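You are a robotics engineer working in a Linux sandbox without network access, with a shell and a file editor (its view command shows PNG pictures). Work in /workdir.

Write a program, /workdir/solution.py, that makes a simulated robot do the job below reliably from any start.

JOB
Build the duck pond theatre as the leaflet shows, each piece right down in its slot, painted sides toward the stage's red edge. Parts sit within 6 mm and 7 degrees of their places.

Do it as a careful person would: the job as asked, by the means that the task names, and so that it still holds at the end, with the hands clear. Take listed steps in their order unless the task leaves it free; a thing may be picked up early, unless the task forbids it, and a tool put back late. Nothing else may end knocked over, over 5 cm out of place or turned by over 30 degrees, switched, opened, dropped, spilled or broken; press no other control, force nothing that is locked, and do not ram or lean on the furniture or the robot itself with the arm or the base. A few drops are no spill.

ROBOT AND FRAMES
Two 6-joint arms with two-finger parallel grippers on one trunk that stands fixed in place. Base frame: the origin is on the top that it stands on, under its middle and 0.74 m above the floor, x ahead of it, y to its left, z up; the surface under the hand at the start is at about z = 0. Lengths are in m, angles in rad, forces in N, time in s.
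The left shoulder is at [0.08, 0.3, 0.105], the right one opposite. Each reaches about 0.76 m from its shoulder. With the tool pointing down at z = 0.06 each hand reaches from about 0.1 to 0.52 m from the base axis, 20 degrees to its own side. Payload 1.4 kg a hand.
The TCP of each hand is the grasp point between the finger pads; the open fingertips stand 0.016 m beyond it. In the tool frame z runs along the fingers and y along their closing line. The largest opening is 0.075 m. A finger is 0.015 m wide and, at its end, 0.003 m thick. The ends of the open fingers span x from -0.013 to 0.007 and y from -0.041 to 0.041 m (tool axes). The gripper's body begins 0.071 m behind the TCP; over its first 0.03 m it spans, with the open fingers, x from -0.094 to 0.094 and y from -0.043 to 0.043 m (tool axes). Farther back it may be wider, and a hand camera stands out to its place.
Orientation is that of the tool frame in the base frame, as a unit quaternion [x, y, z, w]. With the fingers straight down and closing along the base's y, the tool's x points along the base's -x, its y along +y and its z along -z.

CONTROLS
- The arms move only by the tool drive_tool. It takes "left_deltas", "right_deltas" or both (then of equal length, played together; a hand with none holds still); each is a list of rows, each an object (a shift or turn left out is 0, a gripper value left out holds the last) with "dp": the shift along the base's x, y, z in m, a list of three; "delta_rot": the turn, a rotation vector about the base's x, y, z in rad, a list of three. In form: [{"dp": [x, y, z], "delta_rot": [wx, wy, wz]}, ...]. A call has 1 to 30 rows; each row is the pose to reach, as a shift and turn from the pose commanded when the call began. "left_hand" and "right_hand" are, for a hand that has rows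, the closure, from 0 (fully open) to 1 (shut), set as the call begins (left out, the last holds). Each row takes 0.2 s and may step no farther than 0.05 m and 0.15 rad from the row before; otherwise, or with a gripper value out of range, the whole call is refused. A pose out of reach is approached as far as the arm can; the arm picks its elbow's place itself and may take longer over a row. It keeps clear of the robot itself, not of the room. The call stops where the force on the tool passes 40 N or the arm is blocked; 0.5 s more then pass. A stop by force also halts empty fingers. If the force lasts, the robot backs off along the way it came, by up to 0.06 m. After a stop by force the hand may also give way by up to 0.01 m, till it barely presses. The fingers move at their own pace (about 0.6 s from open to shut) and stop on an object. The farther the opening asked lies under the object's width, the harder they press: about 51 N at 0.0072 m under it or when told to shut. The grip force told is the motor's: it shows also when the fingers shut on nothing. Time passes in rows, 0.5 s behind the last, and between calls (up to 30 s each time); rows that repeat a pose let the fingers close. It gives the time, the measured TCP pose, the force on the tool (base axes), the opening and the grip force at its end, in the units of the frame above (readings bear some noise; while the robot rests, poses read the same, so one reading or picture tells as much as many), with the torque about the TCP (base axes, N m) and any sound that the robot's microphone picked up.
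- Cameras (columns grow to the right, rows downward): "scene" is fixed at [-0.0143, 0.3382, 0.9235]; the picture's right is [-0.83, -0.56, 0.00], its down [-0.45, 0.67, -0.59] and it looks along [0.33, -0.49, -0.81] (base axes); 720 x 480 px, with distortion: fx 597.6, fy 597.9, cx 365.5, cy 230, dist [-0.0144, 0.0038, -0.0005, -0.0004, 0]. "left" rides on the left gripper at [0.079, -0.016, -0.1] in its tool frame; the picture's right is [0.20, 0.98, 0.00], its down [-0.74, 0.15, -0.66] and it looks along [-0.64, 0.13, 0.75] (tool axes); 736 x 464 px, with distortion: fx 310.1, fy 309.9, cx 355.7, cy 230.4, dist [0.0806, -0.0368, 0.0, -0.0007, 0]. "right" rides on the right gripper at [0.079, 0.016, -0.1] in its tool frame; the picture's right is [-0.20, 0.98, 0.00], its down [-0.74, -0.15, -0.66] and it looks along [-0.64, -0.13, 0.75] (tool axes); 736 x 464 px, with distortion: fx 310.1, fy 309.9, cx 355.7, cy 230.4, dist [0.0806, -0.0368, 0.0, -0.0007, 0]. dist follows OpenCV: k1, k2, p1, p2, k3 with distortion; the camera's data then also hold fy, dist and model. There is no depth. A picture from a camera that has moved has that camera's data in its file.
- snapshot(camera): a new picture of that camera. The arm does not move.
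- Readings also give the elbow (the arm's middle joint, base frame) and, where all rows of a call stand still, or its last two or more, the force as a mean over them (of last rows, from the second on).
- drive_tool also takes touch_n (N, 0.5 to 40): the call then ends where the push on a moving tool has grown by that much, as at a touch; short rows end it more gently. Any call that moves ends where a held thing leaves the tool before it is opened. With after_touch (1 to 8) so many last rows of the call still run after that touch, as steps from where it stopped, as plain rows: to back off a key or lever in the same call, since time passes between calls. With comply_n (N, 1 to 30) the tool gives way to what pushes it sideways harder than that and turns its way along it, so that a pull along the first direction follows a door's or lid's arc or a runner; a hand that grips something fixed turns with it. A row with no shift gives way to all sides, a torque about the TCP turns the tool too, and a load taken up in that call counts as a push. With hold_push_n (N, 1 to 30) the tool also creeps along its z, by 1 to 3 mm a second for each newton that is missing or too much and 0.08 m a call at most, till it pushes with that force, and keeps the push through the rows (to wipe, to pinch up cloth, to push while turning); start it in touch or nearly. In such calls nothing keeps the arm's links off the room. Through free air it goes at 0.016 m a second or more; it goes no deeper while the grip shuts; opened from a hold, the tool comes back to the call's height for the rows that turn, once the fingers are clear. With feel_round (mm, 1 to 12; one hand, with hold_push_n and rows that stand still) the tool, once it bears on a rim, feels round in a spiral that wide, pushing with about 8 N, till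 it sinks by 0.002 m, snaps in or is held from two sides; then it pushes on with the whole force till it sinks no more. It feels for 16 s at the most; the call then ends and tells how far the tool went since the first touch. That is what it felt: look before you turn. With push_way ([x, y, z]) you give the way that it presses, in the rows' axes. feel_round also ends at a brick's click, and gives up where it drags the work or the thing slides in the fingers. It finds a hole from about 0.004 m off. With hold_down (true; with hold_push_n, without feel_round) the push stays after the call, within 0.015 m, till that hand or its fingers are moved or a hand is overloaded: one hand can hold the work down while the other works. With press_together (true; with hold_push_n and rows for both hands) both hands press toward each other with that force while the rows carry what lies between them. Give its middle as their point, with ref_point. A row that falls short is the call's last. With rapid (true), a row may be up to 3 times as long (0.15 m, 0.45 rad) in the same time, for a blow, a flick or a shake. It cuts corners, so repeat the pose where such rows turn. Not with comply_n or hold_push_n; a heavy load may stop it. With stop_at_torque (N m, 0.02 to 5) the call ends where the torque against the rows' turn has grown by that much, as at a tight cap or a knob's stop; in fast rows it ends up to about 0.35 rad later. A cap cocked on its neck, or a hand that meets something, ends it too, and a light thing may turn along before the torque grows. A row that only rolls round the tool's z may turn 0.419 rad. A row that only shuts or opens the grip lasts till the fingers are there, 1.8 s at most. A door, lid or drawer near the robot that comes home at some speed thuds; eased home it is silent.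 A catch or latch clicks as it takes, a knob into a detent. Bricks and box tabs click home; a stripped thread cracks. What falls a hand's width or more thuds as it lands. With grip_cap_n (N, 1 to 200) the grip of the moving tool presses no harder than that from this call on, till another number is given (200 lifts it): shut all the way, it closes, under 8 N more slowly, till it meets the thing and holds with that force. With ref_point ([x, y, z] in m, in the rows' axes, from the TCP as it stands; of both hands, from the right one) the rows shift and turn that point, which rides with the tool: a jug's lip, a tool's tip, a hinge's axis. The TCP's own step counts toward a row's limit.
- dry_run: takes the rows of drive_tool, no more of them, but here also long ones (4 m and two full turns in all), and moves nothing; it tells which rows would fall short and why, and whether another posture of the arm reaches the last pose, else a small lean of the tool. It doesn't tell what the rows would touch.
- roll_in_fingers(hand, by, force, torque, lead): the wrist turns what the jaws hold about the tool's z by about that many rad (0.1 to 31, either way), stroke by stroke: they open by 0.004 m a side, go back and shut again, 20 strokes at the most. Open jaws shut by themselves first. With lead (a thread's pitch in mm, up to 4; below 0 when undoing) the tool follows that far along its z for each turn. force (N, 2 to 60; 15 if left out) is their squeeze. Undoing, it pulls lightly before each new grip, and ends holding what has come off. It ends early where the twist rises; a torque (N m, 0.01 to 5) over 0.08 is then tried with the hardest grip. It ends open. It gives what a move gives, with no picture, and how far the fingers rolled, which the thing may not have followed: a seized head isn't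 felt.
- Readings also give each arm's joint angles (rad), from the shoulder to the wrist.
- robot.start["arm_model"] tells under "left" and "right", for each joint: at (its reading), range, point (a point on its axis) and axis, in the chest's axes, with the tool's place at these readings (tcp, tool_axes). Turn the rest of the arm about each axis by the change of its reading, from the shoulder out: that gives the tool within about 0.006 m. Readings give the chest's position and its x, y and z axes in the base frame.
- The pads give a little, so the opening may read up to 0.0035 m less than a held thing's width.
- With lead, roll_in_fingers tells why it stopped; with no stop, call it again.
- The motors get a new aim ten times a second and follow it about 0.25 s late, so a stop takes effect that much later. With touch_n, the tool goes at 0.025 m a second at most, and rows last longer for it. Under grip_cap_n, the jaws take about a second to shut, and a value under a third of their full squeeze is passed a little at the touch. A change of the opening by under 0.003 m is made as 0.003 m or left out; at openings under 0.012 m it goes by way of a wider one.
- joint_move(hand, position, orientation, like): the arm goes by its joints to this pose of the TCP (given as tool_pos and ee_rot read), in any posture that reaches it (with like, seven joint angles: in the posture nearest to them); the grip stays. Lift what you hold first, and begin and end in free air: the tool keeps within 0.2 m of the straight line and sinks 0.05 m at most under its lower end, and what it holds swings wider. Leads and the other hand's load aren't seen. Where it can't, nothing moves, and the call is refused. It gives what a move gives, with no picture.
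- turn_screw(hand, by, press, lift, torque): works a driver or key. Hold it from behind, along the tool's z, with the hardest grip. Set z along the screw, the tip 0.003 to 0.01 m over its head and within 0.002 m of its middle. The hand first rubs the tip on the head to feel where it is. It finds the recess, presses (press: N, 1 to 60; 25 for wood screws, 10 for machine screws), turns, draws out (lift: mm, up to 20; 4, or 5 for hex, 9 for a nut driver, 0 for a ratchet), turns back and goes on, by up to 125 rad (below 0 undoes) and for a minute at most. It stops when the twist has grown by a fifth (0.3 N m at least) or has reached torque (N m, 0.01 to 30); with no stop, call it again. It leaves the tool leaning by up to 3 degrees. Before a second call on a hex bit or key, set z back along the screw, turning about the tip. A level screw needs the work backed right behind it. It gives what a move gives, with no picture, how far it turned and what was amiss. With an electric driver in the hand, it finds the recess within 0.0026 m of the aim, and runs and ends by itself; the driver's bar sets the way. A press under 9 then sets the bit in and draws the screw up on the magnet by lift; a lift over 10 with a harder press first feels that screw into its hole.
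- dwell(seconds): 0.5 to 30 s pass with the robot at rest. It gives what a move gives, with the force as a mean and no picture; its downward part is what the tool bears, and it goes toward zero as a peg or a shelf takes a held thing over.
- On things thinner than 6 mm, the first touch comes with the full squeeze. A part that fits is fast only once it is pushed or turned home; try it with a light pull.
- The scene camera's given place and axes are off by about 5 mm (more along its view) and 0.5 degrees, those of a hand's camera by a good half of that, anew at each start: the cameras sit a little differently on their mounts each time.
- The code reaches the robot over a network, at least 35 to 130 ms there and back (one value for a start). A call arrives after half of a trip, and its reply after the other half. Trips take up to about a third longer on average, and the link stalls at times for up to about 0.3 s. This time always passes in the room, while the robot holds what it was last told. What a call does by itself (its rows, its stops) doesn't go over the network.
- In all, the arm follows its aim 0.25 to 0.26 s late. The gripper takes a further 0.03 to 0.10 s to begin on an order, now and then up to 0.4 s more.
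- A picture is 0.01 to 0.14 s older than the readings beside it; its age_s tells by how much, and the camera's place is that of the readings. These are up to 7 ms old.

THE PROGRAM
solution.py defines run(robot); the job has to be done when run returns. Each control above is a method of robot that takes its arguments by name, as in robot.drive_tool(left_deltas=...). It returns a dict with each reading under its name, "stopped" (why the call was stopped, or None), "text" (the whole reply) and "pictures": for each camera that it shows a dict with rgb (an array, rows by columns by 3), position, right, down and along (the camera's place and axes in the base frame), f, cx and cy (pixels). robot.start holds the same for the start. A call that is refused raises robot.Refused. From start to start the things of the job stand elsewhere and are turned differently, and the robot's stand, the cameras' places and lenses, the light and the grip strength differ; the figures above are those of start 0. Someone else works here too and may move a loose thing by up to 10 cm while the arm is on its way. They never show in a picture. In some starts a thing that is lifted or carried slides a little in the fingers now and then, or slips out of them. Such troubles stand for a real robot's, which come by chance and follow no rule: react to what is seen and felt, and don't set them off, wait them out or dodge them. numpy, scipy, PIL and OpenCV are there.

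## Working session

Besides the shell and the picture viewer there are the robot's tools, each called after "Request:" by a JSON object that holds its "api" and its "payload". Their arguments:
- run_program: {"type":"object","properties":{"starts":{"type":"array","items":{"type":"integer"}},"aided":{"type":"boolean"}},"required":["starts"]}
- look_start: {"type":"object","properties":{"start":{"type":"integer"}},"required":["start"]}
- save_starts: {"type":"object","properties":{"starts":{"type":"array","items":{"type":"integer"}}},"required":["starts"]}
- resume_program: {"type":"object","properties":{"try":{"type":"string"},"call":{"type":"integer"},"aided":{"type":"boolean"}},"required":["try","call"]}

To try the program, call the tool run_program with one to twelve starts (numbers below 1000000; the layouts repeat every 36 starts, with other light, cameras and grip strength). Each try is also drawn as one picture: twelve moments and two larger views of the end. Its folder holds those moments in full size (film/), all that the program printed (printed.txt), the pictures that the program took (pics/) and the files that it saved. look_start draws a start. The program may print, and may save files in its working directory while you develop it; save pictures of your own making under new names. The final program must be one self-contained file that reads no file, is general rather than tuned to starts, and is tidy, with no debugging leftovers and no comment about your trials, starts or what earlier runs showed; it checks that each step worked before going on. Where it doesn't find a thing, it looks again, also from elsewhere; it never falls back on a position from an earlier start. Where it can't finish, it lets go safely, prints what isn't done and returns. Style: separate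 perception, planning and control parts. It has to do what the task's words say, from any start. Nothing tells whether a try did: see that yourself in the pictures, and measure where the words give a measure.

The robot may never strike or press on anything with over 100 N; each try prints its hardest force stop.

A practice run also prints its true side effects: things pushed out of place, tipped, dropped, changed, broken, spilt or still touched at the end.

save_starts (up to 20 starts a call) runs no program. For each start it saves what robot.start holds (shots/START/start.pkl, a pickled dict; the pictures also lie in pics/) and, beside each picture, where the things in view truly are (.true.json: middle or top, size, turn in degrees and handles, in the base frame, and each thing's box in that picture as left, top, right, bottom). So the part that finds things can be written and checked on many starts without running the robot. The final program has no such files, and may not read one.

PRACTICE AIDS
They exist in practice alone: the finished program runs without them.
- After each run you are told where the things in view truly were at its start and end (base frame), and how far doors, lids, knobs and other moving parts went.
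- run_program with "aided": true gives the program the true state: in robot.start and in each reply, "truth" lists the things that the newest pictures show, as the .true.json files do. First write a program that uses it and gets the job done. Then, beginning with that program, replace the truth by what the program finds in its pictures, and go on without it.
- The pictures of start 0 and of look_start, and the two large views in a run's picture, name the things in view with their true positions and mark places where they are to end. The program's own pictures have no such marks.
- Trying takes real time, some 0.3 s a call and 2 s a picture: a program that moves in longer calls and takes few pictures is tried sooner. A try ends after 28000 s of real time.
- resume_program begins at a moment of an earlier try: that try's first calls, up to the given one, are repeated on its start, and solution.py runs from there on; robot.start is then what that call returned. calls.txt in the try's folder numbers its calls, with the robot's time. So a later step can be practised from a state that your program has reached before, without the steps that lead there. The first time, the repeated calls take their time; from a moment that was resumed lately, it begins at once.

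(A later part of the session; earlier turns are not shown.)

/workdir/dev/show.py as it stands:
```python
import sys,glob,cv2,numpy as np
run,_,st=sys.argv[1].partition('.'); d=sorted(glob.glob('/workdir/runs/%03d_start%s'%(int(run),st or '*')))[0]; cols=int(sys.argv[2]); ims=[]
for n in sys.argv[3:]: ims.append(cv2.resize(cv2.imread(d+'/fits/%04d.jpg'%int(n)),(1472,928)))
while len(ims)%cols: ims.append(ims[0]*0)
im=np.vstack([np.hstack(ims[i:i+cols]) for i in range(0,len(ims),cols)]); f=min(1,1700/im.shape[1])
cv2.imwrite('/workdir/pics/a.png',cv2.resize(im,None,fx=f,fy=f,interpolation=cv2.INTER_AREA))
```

```bash
cd /workdir/runs; for s in 0 2 3 4 5 11 12; do echo "#### $s"; grep -E "Trying|!!|plunged.* [1-9]$|missed|hook|notch|survey.*False" 016_start$s/printed.txt | grep -v " look " | cut -c1-140; done
```

```text
#### 0
  [92] hook [-1.4  0.5 17.1] 0.0015
  [93] hook [ 1.   0.  10.8] 0.0015
  [95] notch [-0.7  0.1 10.9] 0.10015140625204993 -0.0701593364855456 -0.050022529505144395
  [554] plunged [-0.1  0.2  6.3 -0.6  0.2  4.8] 1
#### 2
  [94] hook [-0.9 -0.1 17.1] 0.0015
  [95] hook [ 0.6  0.1 10.9] 0.0015
  [97] notch [-0.5  0.2 11.6] 0.29090003389135655 -0.06776011134037885 -0.05607836322569742
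#### 3
  [106] hook [-0.4 -0.3 17.8] 0.0015
  [107] hook [ 1.1 -0.3 10.9] 0.0015
  [110] notch [-0.6  0.7 10. ] 0.7399393231069691 -0.06585544005858293 -0.04363184135986254
  [112] notch [-0.4  0.2 10. ] 0.1918084857852847 -0.06542980568244101 -0.04423151588740247
  [344] plunged [ 0.  -0.1  7.4  0.  -0.1  7. ] 1
  [601] plunged [-0.1  0.4  9.   0.1  0.5 13.7] 1
  [613] plunged [1.2 0.2 4.5 1.4 0.2 7.1] 2
#### 4
  [87] hook [-0.3  0.2 18.4] 0.0015
  [88] hook [ 0.9  0.4 10.3] 0.0015
  [90] notch [-0.4 -0.4 10.7] -0.43250258880893405 -0.06613830064635925 -0.05200825493439203
#### 5
  [96] hook [-0.4 -0.5 17.5] 0.0015
  [97] hook [ 0.3 -0.2 10.8] 0.0015
  [99] notch [-0.5 -0.1 10.8] -0.06251512313268613 -0.0699419027409769 -0.0547090472731728
  [575] stage missed
  [602] stage missed
  [605] stage missed
  [641] plunged [-0.4  0.1  6.8 -0.2  0.1  3.3] 1
#### 11
  [91] hook [ 0.5 -0.4 17.6] 0.0015
  [92] hook [ 1.2  0.  10.8] 0.0015
  [95] notch [-1.2 -1.   8.8] -0.9568295719371404 -0.06598976519827081 -0.03139750175540443
  [97] notch [-1.1 -0.7  8.6] -0.7212935766022944 -0.06605504134916997 -0.032819180328254975
  [99] notch [-1.2 -0.3  8.7] -0.27190677558900694 -0.06644103856738634 -0.03381559057670311
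  [340] plunged [-0.2  0.3 10.  -0.1  0.4 10.2] 1
  [449] stage missed
#### 12
  [87] hook [ 0.9 -0.5 18.5] 0.0015
  [88] hook [ 3.4 -0.6 15.3] 0.0015
  [89] hook [ 1.1 -0.6 17.6] 0.0025
  [90] hook [ 4.7 -0.5 15.5] 0.0025
  [91] hook [ 0.4 -0.3 17.8] 0.001
  [92] hook [ 0.  -0.2 15.2] 0.001
  [93] hook [ 0.8  0.2 16.1] 0.0035
  [94] hook [ 4.7  0.5 15.3] 0.0035
Trying again: the sun does not hook on
  [111] hook [ 0.6  0.1 17.6] 0.0015
  [112] hook [ 2.6 -0.5 13.7] 0.0015
  [113] hook [ 1.7 -0.8 17.2] 0.0025
  [114] hook [ 3.3 -0.5 11.2] 0.0025
  [117] notch [-1.2 -0.1  9.5] -0.08952197999899499 -0.06230533439079204 -0.04032738128370462
  [601] plunged [ 0.9 -1.6  9.3  1.2 -1.6 10.4] 1
  [611] plunged [ 0.6 -0.1  9.1  0.8 -0.1 10.2] 2
  [621] plunged [ 0.  -2.5  8.9 -0.  -2.5 11.5] 3
  [628] plunged [ 1.2 -0.5 10.5  0.9 -0.5 10.9] 4
  [637] plunged [ 1.6 -4.7 10.1  1.5 -4.7 11.3] 5
Trying again: the arch does not go in
  [665] plunged [ 1.3 -2.2 10.7  0.4 -2.2 10.9] 1
  [674] plunged [ 1.4 -1.6 10.7  1.2 -1.6 10.9] 2
  [679] plunged [-0.8 -1.5 10.  -0.5 -1.5 10.8] 3
  [691] plunged [-0.5  1.5  9.3 -0.8  1.5 10.3] 4
  [705] plunged [-0.5 -1.3  8.7 -0.9 -1.3 10.2] 5
Trying again: the arch does not go in
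  [741] plunged [-0.1 -0.8  8.6 -0.1 -0.8  9.9] 1
  [752] plunged [ 1.3 -2.5  9.8  1.4 -2.5 10.1] 2
  [769] plunged [-0.3 -0.4  8.5 -0.8 -0.4 10.2] 3
  [780] plunged [ 1.1 -0.5 10.6  0.5 -0.5 10.6] 4
  [792] plunged [ 0.1 -1.1  8.  -0.2 -1.1 11.5] 5
Trying again: the arch does not go in
  [827] plunged [-0.1  0.2  9.2 -0.4  0.2 11.3] 1
  [837] plunged [ 1.1  0.6  8.9  1.1  0.7 11.7] 2
  [857] plunged [-0.9 -0.3  9.2 -0.4 -0.2 11.1] 3
  [863] plunged [-0.2  1.3  9.6 -0.5  1.3 12.1] 4
  [875] plunged [-0.1 -0.8  8.   0.2 -0.7 11.8] 5
Trying again: the arch does not go in
  [900] plunged [-0.6  0.8  5.5 -0.4  0.8  3.3] 1
```

```bash
cd /workdir/runs; grep -v " look " 016_start8/printed.txt | sed -n '14,75p' | cut -c1-150
```

```text
  [53] plunged [-0.6  0.4 12.6 -0.5  0.4 11.3] 0
  [54] pushed [ 0.3 -0.7 13.   0.3 -0.7 13.8]
  [57] settle [-0.2  1.  -2.5 -2.1  7.5  9.2] 1.74>1.00 [ 0.  -8.8  0.   0.   0.   7. ]
  [59] settle [-0.8  0.1 -3.4 -0.2  2.4  1.3] 0.95>0.99 [ 1.9 -4.1  0.   0.   0.  -8. ]
  [61] settle [ 0.1  0.6 -1.8 -2.  -0.3  3. ] 0.87>0.66 [ 0.  -6.1  0.   0.   0.   0. ]
  [62] lined [ 0.1  0.6 -1.9 -1.9 -0.3  2.8] 3 [-0.1  0.1 -1.   1.3  1.3  0. ]
  [63] plunged [-1.   0.6 11.3 -0.8  0.6 11.7] 1
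  [64] pushed [-0.3  0.2 11.1 -0.1  0.3 11.6]
  [67] settle [-0.4  0.7 -0.4 -3.7 -2.9  3.6] 1.42>0.67 [ 0.  -9.7  0.   0.   0.  -2.4]
  [69] settle [ 0.2  0.4 -0.8 -2.8 -7.4  1. ] 0.65>0.46 [ 1.8  0.   0.   0.   0.  -5.5]
  [70] lined [ 0.4  0.6 -1.  -2.3 -7.6  1.4] 2 [-0.1  0.1 -1.   1.3  1.3  0. ]
  [71] plunged [ 0.7  0.5 12.1  0.7  0.5 12.5] 2
  [72] pushed [ 0.6 -0.7 12.   0.6 -0.7 12.8]
  [75] settle [-1.6  2.2 -2.4 -0.6  6.9  6.3] 2.99>2.23 [  0.  -13.1   5.4   0.    0.   10.2]
  [77] settle [ 0.4 -0.1  0.9 -5.5 -3.9  2.3] 2.46>0.41 [ 2.1  0.  -7.8  0.   0.  -7.3]
  [78] lined [ 0.7  0.1  0.7 -4.8 -3.9  3.1] 2 [-0.1  0.1 -1.   1.3  1.3  0. ]
  [79] plunged [-1.6  0.4  9.4 -1.3  0.4  9.6] 3
  [80] pushed [-0.4  0.5  5.  -0.5  0.5  4.9]
  [83] sunk [ 0.2 -0.2  0.1 -0.4 -0.2 -0.1] True -0.048705227860216284
  [87] left [ 0.4 -0.5 -0.1 -0.3 -0.5 -0.1] True -0.052919848099155495
  [91] survey sky:True/-59
== [91] sun t=186 cpu=33
  [91] grasp sun right [ 0.   0.6 -0.8] [ 0.   0.  -0.3]
  [95] settle [ 0.3 -0.2  0.2  3.3 -8.8 -6.6] 2.15>0.48 [  0.    0.    0.  -13.    0.   -2.1]
  [98] shut [ 0.6 -0.5  0.9  0.  -1.3  4.3] 0.0099
  [100] grip [ 0.2 -0.   1.   0.  -0.2  0. ]
== [100] sun t=206 cpu=35
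  [106] settle [ 0.2 -0.4 -0.8  1.5 -1.7 -2.8] glide
  [109] settle [ -0.1  -0.4  -0.    3.9 -13.3  -7.2] 0.63>0.53 [0.8 0.  0.  0.  0.  5.8]
  [110] lined [ -0.2  -0.2  -0.    4.  -12.3  -7.8] 1 [ 0.2  0.  -1.  -0.1  3.1 -0. ]
  [111] plunged [-4.1 -0.3 18.7 -4.2 -0.3 18.6] 0
  [112] hook [-0.1  0.2 19.3] 0.0015
  [113] hook [ 3.2  0.6 15.2] 0.0015
  [114] hook [ 0.9 -0.2 17. ] 0.0025
  [115] hook [ 3.5 -0.3 15.4] 0.0025
  [116] hook [-0.8  0.5 17.4] 0.001
  [117] hook [ 1.1 -0.1 12.7] 0.001
  [118] jolted sky
  [119] notch [-8.3 -0.5 12.8] -0.49118373788575465 -0.07319244940820464 0.009642749692425893
  [120] plunged [-4.7  1.  12.1 -4.8  1.  11.9] 0
  [122] jolted sky
  [123] notch [-14.8   0.5  11.3] 0.5375271487007464 -0.07170022244067498 0.061489758329323595
  [124] settle [ 0.3  0.  -0.1  0.6 -0.8 -2.4] 0.54>0.10 [-1.6  0.   0.   0.   0.   0. ]
  [125] notch [-14.6   0.4  11.3] 0.44562244310030863 -0.07169190254890014 0.061286193693736245
  [126] plunged [-12.6   0.3   0.3 -12.6   0.3   0.4] 1
  [129] sunk [-13.8   0.5   1.2 -13.8   0.5   1.3] True 0.0005350450253823205
  [132] jolted sky
  [133] jolted sun
  [133] left [-13.9   0.5   1.2 -13.9   0.5   1.3] False -0.018464044911011678
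  [136] jolted sun
  [136] survey sky:True/60 sun:False/-81
== [136] sun t=281 cpu=52
Trying again: no way to grasp the sun
== [136] sun t=281 cpu=52
Trying again: no way to grasp the sun
== [136] sun t=281 cpu=53
Trying again: no way to grasp the sun
== [136] sun t=281 cpu=53
Trying again: no way to grasp the sun
== [136] sun t=281 cpu=54
Trying again: no way to grasp the sun
== [136] end t=281 cpu=54
```

```bash
cd /workdir/runs; grep -v " look " 016_start12/printed.txt | awk '/\[57[0-9]\] grasp arch|grasp arch/{f=1} f' | sed -n '1,60p' | cut -c1-150; grep -E "look (55|56|65|66) " 016_start8/printed.txt | cut -c1-200
```

```text
  [564] grasp arch left [ 0.  -0.8 -0.6] [ 0.   0.  19.6]
  [570] settle [1.2 1.4 0.4 0.7 3.3 1.3] 3.30>1.42 [ 0.   0.  11.9  0.   0.   3.2]
  [571] settle [ 0.   0.3  0.6  0.9  0.2 -3.9] 1.42>0.34 [ 3.2  0.   0.   0.   0.  -3.4]
  [572] shut [ 0.2  0.5  0.6  1.1  0.  -3.2] 0.0122
  [575] grip [ -1.4  -0.2  -0.4  -2.5 -11.9  -0.7]
== [575] arch t=1358 cpu=247
  [579] jolted right pillar
  [580] settle [-1.7 -1.8 -3.5 10.   1.  -7.2] glide
  [582] jolted stage
  [583] settle [-0.4 -0.1 -3.8 14.9 10.6 -3.3] 3.55>1.28 [ -6.4 -15.8  12.    0.    0.    4.7]
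  [584] jolted right pillar
  [585] settle [-0.5  1.1 -2.5 15.4  8.9  0.7] 2.56>1.52 [ -4.3 -15.9   8.2   0.    0.    0. ]
  [586] jolted arch
  [587] settle [-0.7 -0.2  0.4  2.8  5.3 -3.5] 1.24>0.86 [ 0.   0.  -4.7  0.   0.  -2.5]
  [589] settle [-0.3  1.5 -3.  10.6  2.5  1.4] 1.08>1.67 [ 0.  -3.4  4.6  0.   3.5  0. ]
  [591] settle [-0.7  0.2 -1.5  8.8  1.4  0.3] 1.46>0.97 [ 0.  0. -6.  0.  0.  0.]
  [592] lined [-0.2 -0.4 -1.5  8.7 -0.   1.3] 5 [ 0.1 -0.1 -1.   2.2  0.8  0. ]
  [593] plunged [ 0.5 -2.8  9.6  0.7 -2.8 10.8] 0
  [594] pushed [ 1.1 -3.4  9.6  1.3 -3.4 14.6]
  [597] settle [-1.   0.6 -3.2  9.   1.3 -1.3] 4.86>1.69 [  0.  -15.1   0.   24.8   3.1  -3.1]
  [599] settle [ 0.2  0.2 -0.9  5.2 -2.2  2.2] 1.32>0.44 [ 0.  -4.  -4.5  0.   0.   0. ]
  [600] lined [ 0.2  0.  -1.2  5.5 -2.3  2. ] 2 [ 0.1 -0.1 -1.   2.2  0.8  0. ]
  [601] plunged [ 0.9 -1.6  9.3  1.2 -1.6 10.4] 1
  [602] pushed [ 1.  -2.1  9.3  1.3 -2.  14.1]
  [605] settle [-0.9  1.4 -0.5 -4.  -7.6  2. ] 2.77>1.55 [  0.  -11.9   0.   13.5   4.8  -5.2]
  [607] settle [-0.5  0.6 -2.8  0.7 -8.1  1.1] 1.35>1.27 [ 0.   4.2 -6.   0.   0.   0. ]
  [609] settle [ -0.4  -0.1   0.2  -3.  -10.9   2.1] 1.31>0.48 [ 0.  -3.  -4.6  0.   0.   0. ]
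  [610] lined [ -0.1  -0.2  -0.   -2.6 -11.7   2.8] 3 [ 0.1 -0.1 -1.   2.2  0.8  0. ]
  [611] plunged [ 0.6 -0.1  9.1  0.8 -0.1 10.2] 2
  [612] pushed [ 1.9 -1.   8.4  2.5 -1.  11. ]
  [615] settle [ 1.1  2.   1.  -2.5 -4.3  2.9] 3.24>1.95 [  2.9 -13.4   0.   11.5   0.    3.2]
  [617] settle [ 0.9  0.6  0.2 -0.1 -4.1  0.7] 2.07>1.05 [ 3.9  6.9 -6.8  0.   0.   0. ]
  [619] settle [-0.5  0.2  0.2 -0.  -4.5 -0.9] 1.42>0.50 [3. 0. 0. 0. 0. 0.]
  [620] lined [-0.1  0.4  0.1  0.3 -4.9  0.1] 3 [ 0.1 -0.1 -1.   2.2  0.8  0. ]
  [621] plunged [ 0.  -2.5  8.9 -0.  -2.5 11.5] 3
  [622] pushed [ 2.  -4.8  8.9  2.3 -4.7 15.5]
  [623] settle [-0.9  0.6 -0.3 -7.6 -4.3  3.7] 5.25>1.18 [  0.    0.  -28.4  49.9   0.    4.1]
  [626] settle [-0.2 -0.1 -1.1 12.3 -3.2 -2.6] 1.93>0.54 [ 0.  -7.   9.1  0.   1.9 -8.2]
  [627] lined [-0.1  0.  -1.3 12.6 -4.  -2.5] 1 [ 0.1 -0.1 -1.   2.2  0.8  0. ]
  [628] plunged [ 1.2 -0.5 10.5  0.9 -0.5 10.9] 4
  [629] pushed [ 2.1 -3.5  9.3  1.8 -3.4 13.5]
  [630] settle [-1.2  1.3 -1.2  2.5  0.5  2.2] 4.41>1.86 [  0.    0.  -27.5  42.6   0.    7.9]
  [633] settle [ 1.  -0.1  1.1  6.5  0.7  2.7] 1.53>1.20 [ 0.   0.   0.  -6.6  0.  -3. ]
  [635] settle [ 0.1 -0.2  1.1  6.7  1.  -1.3] 0.81>0.44 [ 0.   0.   0.   0.  -3.3  0. ]
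  [636] lined [ 0.1 -0.1  1.1  6.7  0.6 -1. ] 2 [ 0.1 -0.1 -1.   2.2  0.8  0. ]
  [637] plunged [ 1.6 -4.7 10.1  1.5 -4.7 11.3] 5
  [638] pushed [ 2.  -4.   9.7  2.3 -4.  15.1]
Trying again: the arch does not go in
== [638] arch t=1482 cpu=279
  [645] settle [-0.4  0.1 -2.1  6.1  2.1 -4.5] glide
  [647] jolted arch
  [648] settle [-1.3  0.9 -1.6 16.6  9.8 -4. ] 1.57>1.81 [ 0.   0.  -5.1  0.   4.2  6.8]
  [650] settle [-0.7  1.8 -2.2 21.6  5.9  0.5] 1.60>2.04 [ 0.   0.   0.  -4.9  4.6  0. ]
  [652] settle [-0.2  0.7 -1.1 16.2  2.6  0. ] 1.90>0.92 [ 0.   0.   0.  -9.1 -2.3  0. ]
  [654] settle [-0.3  0.9 -1.3 17.4  1.7 -1.3] 0.99>1.09 [ 0.   0.  -3.6  0.   0.   0. ]
  [656] settle [-0.2  0.2 -0.6 14.   3.3  1.9] 0.98>0.62 [ 0.   0.   0.  -4.4  0.   2.5]
  [657] lined [-0.   0.4 -0.8 14.6  2.3  1.9] 5 [ 0.1 -0.1 -1.   2.2  0.8  0. ]
  [658] plunged [ 1.3 -3.5 10.3  1.7 -3.5 10.7] 0
  [659] pushed [ 2.1 -4.3 10.1  2.6 -4.2 15.6]
  [660] settle [ -1.6  -1.7   2.3 -12.2  -5.2  -0.9] 4.79>2.64 [  0.    0.  -24.3  43.9  -3.    1.8]
    look 55 right b:122/0.64 stage:125/0.94 sky:428/0.87 [-0. -0.1 -0.  0.2 -0.6 0.7] [-0.3 0.4 0.  0.4 -0. -2. ] [ 0.2 0.6 -0.3 0.3 -0.8 0.2]
    look 55 right b:122/0.66 stage:125/0.94 sky:428/0.86 [-0. -0.1 -0.  0.2 -0.6 0.7] [-0.3 0.4 0.  0.4 -0. -2. ] [ 0.2 0.6 -0.3 0.3 -0.8 0.2]
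    look 55 right b:122/0.64 stage:125/0.94 sky:428/0.86 [-0. -0.1 -0.  0.2 -0.6 0.7] [-0.3 0.4 0.  0.4 -0. -2. ] [ 0.2 0.6 -0.3 0.3 -0.8 0.2]
    look 55 right b:122/0.64 stage:125/0.94 sky:428/0.87 J:sky [-0. -0.1 -0.  0.2 -0.6 0.7] [-0.3 0.4 0.  0.4 -0. -2. ] [ 0.2 0.6 -0.3 0.3 -0.9 0.2]
    look 56 left b:137/0.84 stage:0/0.00 sky:211/0.89 [ 0.1 0.2 -0.2 0.3 0.4 0.5] [ 0. -0. 0. -0. 0. -0.] [-0.1 -0.1 0.1 0.6 1.4 0.6]
    look 56 left b:137/0.84 stage:0/0.00 sky:211/0.88 [ 0.1 0.2 -0.2 0.3 0.4 0.5] [ 0.1 -0.  0. -0.  0.  0. ] [-0.1 -0.1 0.1 0.6 1.4 0.5]
    look 56 left b:137/0.84 stage:0/0.00 sky:212/0.87 J:sky [ 0.1 0.1 -0.1 0.5 -0.  0.3] [-0.  0. -0.  0.  0. -0.1] [-0.1 -0.2 0.2 1.4 1.3 0.3]
    look 65 right b:124/0.69 stage:136/0.93 sky:423/0.88 [ 0.1 -0. -0.  0.1 -0.7 0.1] [-0.2 0.4 -0.  0.3 0.1 -2.4] [-0.3 0.  1.4 -1.4 0.1 -0. ]
    look 65 right b:124/0.69 stage:136/0.95 sky:424/0.88 [ 0.1 -0. -0.  0.1 -0.6 0.1] [-0.2 0.4 -0.  0.3 0.1 -2.4] [-0.3 0.  1.4 -1.4 0.  0. ]
    look 65 right b:124/0.69 stage:136/0.93 sky:427/0.88 J:sky [ 0.1 -0.1 -0.  0. -0.7 0.2] [-0.1 0.4 0.  0.3 0. -2.2] [-0.3 0.  1.5 -1.5 0.4 0. ]
    look 66 left b:133/0.87 stage:0/0.00 sky:208/0.87 [-0.  0.1 0.8 -2.2 -0.7 -0.2] [-0.2 -0.  0.  0. -0. -1. ] [ 0.1 -0.1 -0.2 0.3 -0.2 -0.2]
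    look 66 left b:132/0.87 stage:0/0.00 sky:209/0.90 J:sky [-0. -0.1 0.4 -2.4 -0.1 -0.2] [-0.  0.  0. -0. -0. -0.2] [ 0. -0.3 -0.6 0.2 0.6 -0.2]
    look 66 left b:133/0.87 stage:0/0.00 sky:208/0.87 [-0.  0.1 0.8 -2.1 -0.7 -0.2] [-0.2 -0.  0.  0. -0. -1. ] [ 0.1 -0.1 -0.2 0.3 -0.2 -0.1]
```

```bash
cd /workdir/dev; python show.py 16.8 2 55 56 65 66
```

```text
(no output)
```

```bash
cd /workdir; ls; wc -l src/*.py; ls dev runs | head -150
```

```text
dev
pics
runs
shots
solution.py
src
start0
    19 src/p0_head.py
   257 src/p1_geometry.py
   160 src/p2_kit.py
   130 src/p3_robot.py
   268 src/p4_edges.py
   141 src/p5_belief.py
   251 src/p6_eyes.py
   410 src/p7_plan.py
   177 src/p8_control.py
   378 src/p9_job.py
  2191 total
dev:
__pycache__
_all.py
arm.py
ba.py
coll.py
crop.py
e1.py
e2.py
e3.py
e4.py
e5.py
e6.py
ed.py
fake.py
geo.py
kin.py
lag.py
lib.py
mont.py
mosaic.py
poses8.pkl
poses8b.pkl
profiles.pkl
reach.py
rig.py
room.py
show.py
sol_full.py
src_v1
src_v2
src_v3
src_v4
t1.py
t10.py
t11.py
t12.py
t13.py
t14.py
t2.py
t20.py
t21.py
t22.py
t23.py
t24.py
t25.py
t26.py
t27.py
t3.py
t30.py
t31.py
t32.py
t33.py
t34.py
t35.py
t4.py
t40.py
t41.py
t42.py
t5.py
t6.py
t7.py
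t8.py
t9.py
tabs.py
views.py
views0.pkl
vis.py

runs:
002_start1
004_start0
005_start0
006_start0
007_start0
008_start0
009_start0
010_start0
011_start0
011_start1
011_start2
012_start0
012_start7
013_start0
013_start1
013_start8
013_start9
014_start1
014_start8
014_start9
015_start0
015_start1
015_start11
015_start2
015_start3
015_start7
015_start8
016_start0
016_start11
016_start12
016_start2
016_start3
016_start4
016_start5
016_start8
```

```bash
cd /workdir; cat src/p9_job.py
```

```text
# ======================================================================================
# The job
# ======================================================================================


class Builder:
    PARKED = np.array([-0.75, -0.35, 1.45, 1.1, 1.57, 0.0])
    MOST_STEPS = 7
    ROUGHLY = np.diag([1, 1, 0.5, 0.05, 0.05, 0.05])
    FEELERS = np.array([(0, 0), (0, 0), (1, 0), (-1, 0), (0, 1.3), (0, -1.3)]) * MM

    def __init__(self, robot):
        self.robot, self.world = robot, World()
        self.belief, self.eyes = self.world.belief, Eyes(robot, self.world)
        self.arms = {hand: Arm(robot, hand, self.belief) for hand in HANDS}
        self.rng = np.random.default_rng(1)

    # Moving about

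    def space(self, hand, **options):
        held = self.world.held_by(hand)
        return Space(self.world, hand, self.arms[hand].gap, held, held and self.belief[held.name], **options)

    def go(self, hand, q):
        if q is None or np.isnan(q).any():
            raise Trouble("the %s arm does not reach" % hand)
        arm, space = self.arms[hand], self.space(hand)
        path = Router(space, self.belief.joints(hand), q, self.rng).route()
        if path is None:
            raise Trouble("no free path for the %s arm" % hand)
        arm.travel(space, path)
        if arm.adrift and space.clearance(q[None])[0] > 0.02:
            arm.anchor()

    def park(self, hand):
        if np.abs(self.belief.joints(hand) - self.PARKED).max() > 0.15:
            self.go(hand, self.PARKED)

    def withdraw(self, hand, space):
        """Draws open fingers off what is between them."""
        arm, space.LEAST_MARGIN = self.arms[hand], 0.01
        out = space.way_out(arm.tool)[0]
        arm.glide(shifted(arm.tool, -0.035 * arm.tool[:3, 2] if out is None else out))

    # Looking

    def look(self, camera, *pieces):
        sight = self.eyes.look(camera, *pieces)
        if sight.get(self.world.stage) is False:
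            SAY("stage missed")
            self.belief.loosen("stage", 60 * World.BRUSHED)
            sight = self.eyes.look(camera, *pieces)
        return sight

    def watch(self, hand, points, facing, pieces=(), space=None, **options):
        """Moves a hand to where it sees the points, and looks."""
        self.go(hand, choose_view(self.world, space or self.space(hand), hand, points, facing, self.rng, **options))
        return self.look(hand, *pieces)

    def survey(self, hand, pieces):
        """Looks at the theatre from one side to see how these pieces stand in it. Tells of each whether it was there."""
        self.park(other(hand))
        points = np.vstack([piece.outline(40 // len(pieces) + 3) for piece in pieces])
        self.watch(hand, points, (-0.9, -CHAINS[hand].side, 1), distance=0.24, room=0.03)
        view, sight = self.eyes.last_view, {}
        for piece in pieces:
            self.belief.renew(piece.name, World.IN_SLOT if piece.part.hangs else World.TIPPED)
        for piece in pieces:
            sight[piece] = self.eyes.examine(view, piece, *self.world.bearers(piece), *self.world.riders(piece)).get(piece)
        SAY("survey", *["%s:%s/%.0f" % (p.name[:8], sight[p], 1000 * turn_vector(self.belief[p.name])[1]) for p in pieces])
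        return sight

    def prepare(self):
        if not self.eyes.find_board():
            raise Trouble("the stage is not in sight")
        for hand, arm in self.arms.items():
            arm.anchor()
            self.eyes.calibrate_mount(hand)
            arm.glide(shifted(arm.tool, 0.03 * UP), 0.02)
            self.park(hand)
        for hand, arm in self.arms.items():
            side = -CHAINS[hand].side
            for (x, y), (u, v), distance in (((0.03, 0.12), (-0.3, 0.2), 0.33), ((0, 0), (0, 1), 0.25), ((0.03, 0.2), (-0.8, -0.3), 0.25)):
                spots = np.array(list(itertools.product((-0.08, 0, 0.08), (-0.1, 0, 0.1), [0.03]))) + (x, side * y, 0)
                self.watch(hand, spots, (u, side * v, 1), distance=distance, room=0.039)
                if arm.gap > 0.05:
                    arm.grip(0.014, 5)
                    self.eyes.calibrate_mount(hand)
            self.park(hand)

    def feel(self, piece):
        """Makes sure by the gap between the fingers that the piece is still there."""
        hand = self.world.holder(piece)
        if self.arms[hand].gap < 0.0015:
            self.belief.hand_over(piece.name, None)
            piece.lost = True
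            raise Trouble("the %s has slipped out of the %s hand" % (piece.name, hand))

    def check_grip(self, piece, heading=None):
        """Finds how the piece sits in its hand now, with the other hand's camera and its own. The other arm keeps
        out of the way of where the piece is heading."""
        hand, near = self.world.holder(piece), (piece, *self.world.bearers(piece))
        for slide, facing in ((0.006, (-1, 0, 0.3)), (0.012, (-1, 0, 1)), (0.015, (1, 0, 1))):
            self.feel(piece)
            self.belief.let_slip(piece.name, spread(slide, 0, slide, 0, 10 * slide, 0))
            space = self.space(other(hand))
            for q in () if heading is None else heading:
                space.beside(q)
            if self.watch(other(hand), piece.outline(40), piece.pose[:3, :3] @ facing, near, space).get(piece):
                self.look(hand, *near)
                return
        raise Trouble("the %s is not to be seen in the hand" % piece.name)

    def look_both(self, piece):
        near = (piece, *self.world.bearers(piece))
        sights = [self.look(hand, *near).get(piece) for hand in sorted(HANDS, key=lambda hand: hand == self.world.holder(piece))]
        return any(sights)

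    # Taking

    def reach(self, piece, grasp):
        """Brings the open fingers round the piece."""
        hand, arm = grasp.hand, self.arms[grasp.hand]
        if abs(arm.gap - grasp.open_gap) > 0.0025:
            arm.grip(grasp.open_gap, 4)
        space, planned = self.space(hand), piece.pose
        space.LEAST_MARGIN = 0.02
        out = space.way_out(planned @ grasp.tool)[0]
        if out is None:
            raise Trouble("no way for the fingers to the %s" % piece.name)
        self.go(hand, space.solve(shifted(planned @ grasp.tool, out)))
        if self.look(hand, piece).get(piece) is False or np.linalg.norm(piece.pose[:3, 3] - planned[:3, 3]) > 0.012:
            raise Trouble("the %s is not where it was" % piece.name)
        weights = np.diag([0.5, 1, 0.5, 0.03, 0.03, 0.03]) @ np.kron(np.eye(2), arm.tool[:3, :3].T)
        arm.settle(shifted(piece.pose @ grasp.tool, out), weights, 0.002, 2)
        arm.glide(piece.pose @ grasp.tool)
        self.look(hand, piece)
        arm.settle(piece.pose @ grasp.tool, weights, 0.0012, 3)

    def close_on(self, piece, grasp):
        arm = self.arms[grasp.hand]
        self.reach(piece, grasp)
        arm.grip(0, 6)
        SAY("shut", difference(arm.tool, piece.pose @ grasp.tool), arm.gap)
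        if not -0.004 < arm.gap - grasp.width < 0.002 or arm.gap < 0.0015:
            raise Trouble("the fingers have missed the %s" % piece.name)

    def steady(self, piece):
        """Stands a piece that leans in its slot upright, between fingers that all but close."""
        grasp = choose_steadying(self.world, piece)
        if grasp is None:
            raise Trouble("no way to stand the %s upright" % piece.name)
        arm = self.arms[grasp.hand]
        self.park(other(grasp.hand))
        self.reach(piece, grasp)
        arm.grip(grasp.width + 0.002, 6)
        arm.grip(grasp.open_gap - 0.01, 4)
        self.belief.reset(piece.name, World.TIPPED, piece.part.seat, "stage")
        self.withdraw(grasp.hand, self.space(grasp.hand))

    def take(self, piece, grasp):
        arm = self.arms[grasp.hand]
        self.park(other(grasp.hand))
        self.close_on(piece, grasp)
        self.belief.loosen(piece.name, World.IN_SLOT)
        self.belief.hand_over(piece.name, grasp.hand)
        lifted = shifted(arm.tool, (piece.part.gate + 0.008) * UP)
        arm.glide(lifted, 0.003)
        if arm.tool[2, 3] < lifted[2, 3] - 0.003:
            arm.glide(shifted(lifted, 0.002 * UP), 0.003)
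        self.belief.loosen("board", spread(0.0002, 0.0002, 0, 0, 0, 0.0005))
        self.belief.lay_flat(piece.name)
        self.belief.let_slip(piece.name, spread(0.002, 0, 0.002, 0, 0.02, 0))
        self.feel(piece)
        self.look(grasp.hand, piece)
        SAY("grip", difference(self.belief[piece.name], inverse(grasp.tool)))

    def pass_on(self, piece, grasp):
        giver = self.arms[other(grasp.hand)]
        self.park(grasp.hand)
        self.go(giver.hand, grasp.offer)
        self.check_grip(piece)
        self.close_on(piece, grasp)
        self.feel(piece)
        self.belief.hand_over(piece.name, grasp.hand)
        giver.grip(giver.gap + Grasp.OPENING + 0.001, 4)
        self.belief.lay_flat(piece.name)
        self.withdraw(giver.hand, self.space(giver.hand))
        self.park(giver.hand)

    # Setting in

    def tool_for(self, piece, height, offset=0.0, seat=None):
        seat = self.world.goal(piece) if seat is None else seat
        return seat @ piece.part.way_in(height, offset) @ inverse(self.belief[piece.name])

    def bring(self, piece):
        """Carries the piece to the roomiest height from which it can sink straight to its seat.
        Tells some joint angles on the way down."""
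        hand, part = self.world.holder(piece), piece.part
        space, yielding = self.space(hand, alone=True), self.space(hand, alone=True).near_seat(piece)
        space.LEAST_MARGIN = yielding.LEAST_MARGIN = 0.02
        q = space.solve(np.array([self.tool_for(piece, part.gate + rise, part.offset) for rise in np.arange(0.006, 0.06, 0.004)]))
        room = np.where(np.minimum.accumulate(yielding.clearance(q)) > -0.002, np.minimum(space.clearance(q), 0.022), -1)
        self.park(other(hand))
        self.go(hand, q[np.argmax(room - 1e-4 * np.arange(len(q)))])
        return [angles for angles in (q[0], space.solve(self.tool_for(piece, 0))) if np.isfinite(angles).all()]

    def look_in_hand(self, piece, slip):
        """Looks with both cameras at a held piece that may have slid this far, and at what is to bear it."""
        self.feel(piece)
        self.belief.let_slip(piece.name, spread(np.array([1, 0.12, 1, 3, 10, 3]) * slip))
        for bearer in self.world.bearers(piece):
            self.belief.loosen(bearer.name, 400 * slip * World.IN_SLOT)
        return self.look_both(piece)

    def line_up(self, piece, feeler):
        """Sets the piece's tip on the arc that leads through its gate. Tells how far the shoulder has to turn."""
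        arm, part = self.arms[self.world.holder(piece)], piece.part
        tip = pose((0, 0, -part.gate))
        for trims in range(9):
            point = self.belief[piece.name] @ tip
            rate = arm.rates(point)[:, 1]
            way = rate / -rate[2]
            entry = shifted(self.world.goal(piece) @ part.way_in(part.gate - 0.001, part.offset) @ tip, (*feeler, 0))
            aim = nudged(entry, -0.006 * way)
            miss = difference(arm.tool @ point, aim)
            weights = np.diag([1, 0.8, 0.25 if miss[2] < 0 else 0.1, max(0.02, 0.3 * part.span),
                               0.028 if part.lean[0] else 0.015, max(0.015, part.span)])
            weights[:, 2] += weights @ (way * (1, 1, 0, 1, 1, 1))
            if np.linalg.norm(weights @ miss) < 0.0006 + 0.00005 * trims or trims == 8:
                SAY("lined", miss, trims, way * MM ** 0)
                return max(miss[2] + 0.011, 0.005) / -rate[2]
            arm.trim(aim, weights, point)
            self.look(arm.hand, piece, *self.world.bearers(piece))

    def pass_gate(self, piece):
        """Lines the piece up over its gate and lets it plunge through; where it catches, lifts it and aims anew."""
        arm, gate, offset = self.arms[self.world.holder(piece)], piece.part.gate, piece.part.offset
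        for attempt, feeler in enumerate(self.FEELERS):
            arm.settle(self.tool_for(piece, gate + 0.006, offset), self.ROUGHLY, 0.004, 1)
            if not self.look_in_hand(piece, 0.001):
                raise Trouble("the %s has moved in the fingers" % piece.name)
            arm.plunge(self.line_up(piece, feeler))
            SAY("plunged", self.world.offsets(piece).ravel(), attempt)
            if self.world.height(piece) > gate - 0.0035:
                arm.glide(self.tool_for(piece, gate - 0.007, offset), 0.003)
                SAY("pushed", self.world.offsets(piece).ravel())
            self.belief.loosen("stage", World.BRUSHED)
            if self.world.height(piece) < gate - 0.0035:
                return
        raise Trouble("the %s does not go in" % piece.name)

    def hook_on(self, piece):
        """Presses the bearer back with the piece's front, so that the hook passes behind it on the way down."""
        arm, seat = self.arms[self.world.holder(piece)], self.world.goal(piece)
        for press in (0.0015, 0.0025, 0.001, 0.0035):
            for height in (0.018, 0.0105):
                arm.glide(self.tool_for(piece, height, press, seat), 0.002)
                SAY("hook", (inverse(seat) @ self.belief.where(piece.name))[:3, 3] * 1000, press)
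            if self.world.height(piece) < 0.0135:
                return
        raise Trouble("the %s does not hook on" % piece.name)

    def sink_in_notch(self, piece):
        """Lets a hooked piece plunge into its notch. It is never lifted far, for its hook would draw the bearer out."""
        arm, lean = self.arms[self.world.holder(piece)], piece.part.lean[0]
        for attempt, feeler in enumerate(np.array([0, 0, 1, -1, 1.8, -1.8]) * MM):
            seat = pose(self.world.leaning(piece, lean)[:3, 3], self.world.goal(piece)[:3, :3])
            if attempt or np.linalg.norm((self.tool_for(piece, 0.0105, 0, seat) - arm.tool)[:3, 3]) > 0.004:
                arm.glide(self.tool_for(piece, 0.0105, 0, seat), 0.002)
            self.look_in_hand(piece, 0.0015)
            for _ in range(3):
                point, offsets = self.belief[piece.name], self.world.offsets(piece).mean(0)
                rate = arm.rates(point)[:, 1]
                miss = offsets[1] - (offsets[2] - NOTCH_DEPTH * MM) * rate[1] / rate[2] - feeler
                SAY("notch", offsets * 1000, miss * 1000, turn_vector(piece.pose)[1], turn_vector(self.world.bearers(piece)[0].pose)[1])
                if abs(miss) < 0.0005:
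                    break
                arm.trim(shifted(arm.tool @ point, (0, -miss, 0)), np.diag([0.3, 1, 0.4, 0.02, 0.02, 0.01]), point)
                self.look(arm.hand, piece, *self.world.bearers(piece))
            arm.plunge(max(self.world.height(piece) + 0.001, 0.005) / -rate[2])
            SAY("plunged", self.world.offsets(piece).ravel(), attempt)
            if self.world.height(piece) < 0.0055:
                return

    def set_in(self, piece):
        hand, bearers = self.world.holder(piece), self.world.bearers(piece)
        arm = self.arms[hand]
        self.check_grip(piece, self.bring(piece))
        if not can_set_in(self.world, piece):
            return
        self.pass_gate(piece)
        if piece.part.hangs:
            self.hook_on(piece)
            self.sink_in_notch(piece)
            upright = shifted(self.world.leaning(piece, 0.005), self.world.offsets(piece).mean(0) * (0, 1, 0))
            arm.glide(upright @ inverse(self.belief[piece.name]), 0.002)
            self.belief.reset(bearers[0].name, World.TIPPED, bearers[0].part.seat, "stage")
        else:
            arm.glide(self.tool_for(piece, 0), 0.003)
        seen = self.look_in_hand(piece, 0.002)
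        SAY("sunk", self.world.offsets(piece).ravel(), seen, turn_vector(piece.pose)[1])
        if not (piece.part.hangs or (seen and self.world.is_seated(piece, piece.part.gate - 0.003))):
            raise Trouble("the %s is not down in its seat" % piece.name)
        self.belief.hand_over(piece.name, bearers[0].name if piece.part.hangs else "stage")
        arm.grip(thickness(piece) + Grasp.RELEASE, 4)
        self.withdraw(hand, self.space(hand).near_seat(piece))
        self.belief.loosen("stage", World.BRUSHED)
        self.belief.loosen(piece.name, spread(0.001, 0.001, 0.003, 0.02, 0.03, 0.01))
        for bearer in bearers:
            self.belief.loosen(bearer.name, World.IN_SLOT)
        seen = self.look_both(piece)
        SAY("left", self.world.offsets(piece).ravel(), seen, turn_vector(piece.pose)[1])
        self.review(other(hand), piece)

    # The whole

    def review(self, hand, piece):
        """Surveys the piece just handled and the tall ones, which tip at a touch."""
        self.survey(hand, [each for each in self.world.pieces.values()
                           if self.world.is_built_in(each) and (each is piece or each.shape.high[2] > 0.1 or each.part.rests_on)])

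    def come_clear(self):
        """After a step has failed: lifts what is held out of its slot and draws empty hands back."""
        for arm in self.arms.values():
            arm.back_off()
        for hand, arm in sorted(self.arms.items(), key=lambda item: bool(self.world.held_by(item[0]))):
            space = self.space(hand)
            space.LEAST_MARGIN = 0
            if self.world.held_by(hand):
                room = space.clearance(space.line(arm.tool, 0.04 * UP))
                arm.glide(shifted(arm.tool, 0.004 * np.argmax(np.minimum(room, 0.006)) * UP), 0.003)
            elif space.clearance(self.belief.joints(hand)[None])[0] < 0.006:
                arm.grip(arm.gap + 0.006 if arm.gap < 0.02 else None, 4)
                self.withdraw(hand, self.space(hand))

    def advance(self, piece):
        """Does the next thing that the piece needs."""
        self.world.update()
        if piece.lost:
            raise Trouble("the %s is lost" % piece.name)
        if self.world.holder(piece) and can_set_in(self.world, piece):
            return self.set_in(piece)
        if not self.world.holder(piece) and self.world.is_seated(piece):
            leaner = self.world.bearers(piece)[0] if piece.part.hangs else piece
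            self.steady(leaner)
            return self.review(self.rng.choice(HANDS), leaner)
        grasp = choose_grasp(self.world, piece, self.rng)
        if grasp is None:
            raise Trouble("no way to grasp the %s" % piece.name)
        SAY("grasp", piece.name, grasp.hand, grasp.tool[:3, 2], carry(grasp.tool, PINCH) * 1000)
        return self.pass_on(piece, grasp) if self.world.holder(piece) else self.take(piece, grasp)

    def is_done(self, piece):
        return self.world.is_built_in(piece) and self.world.is_seated(piece) and self.world.overhang(piece) < 0.0048

    def unfinished(self):
        """The pieces that are not yet right: a held one first, then in the leaflet's order."""
        return sorted((piece for piece in self.world.pieces.values() if not self.is_done(piece)),
                      key=lambda piece: not self.world.holder(piece))

    def build(self):
        steps, troubled = collections.Counter(), False
        while self.unfinished():
            piece = self.unfinished()[0]
            steps[piece] += 1
            if steps[piece] > self.MOST_STEPS:
                return
            STEP(self, piece)
            try:
                if troubled:
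                    self.come_clear()
                self.advance(piece)
                troubled = False
            except (Trouble, self.robot.Refused) as trouble:
                print("Trying again:", trouble)
                troubled = True
```

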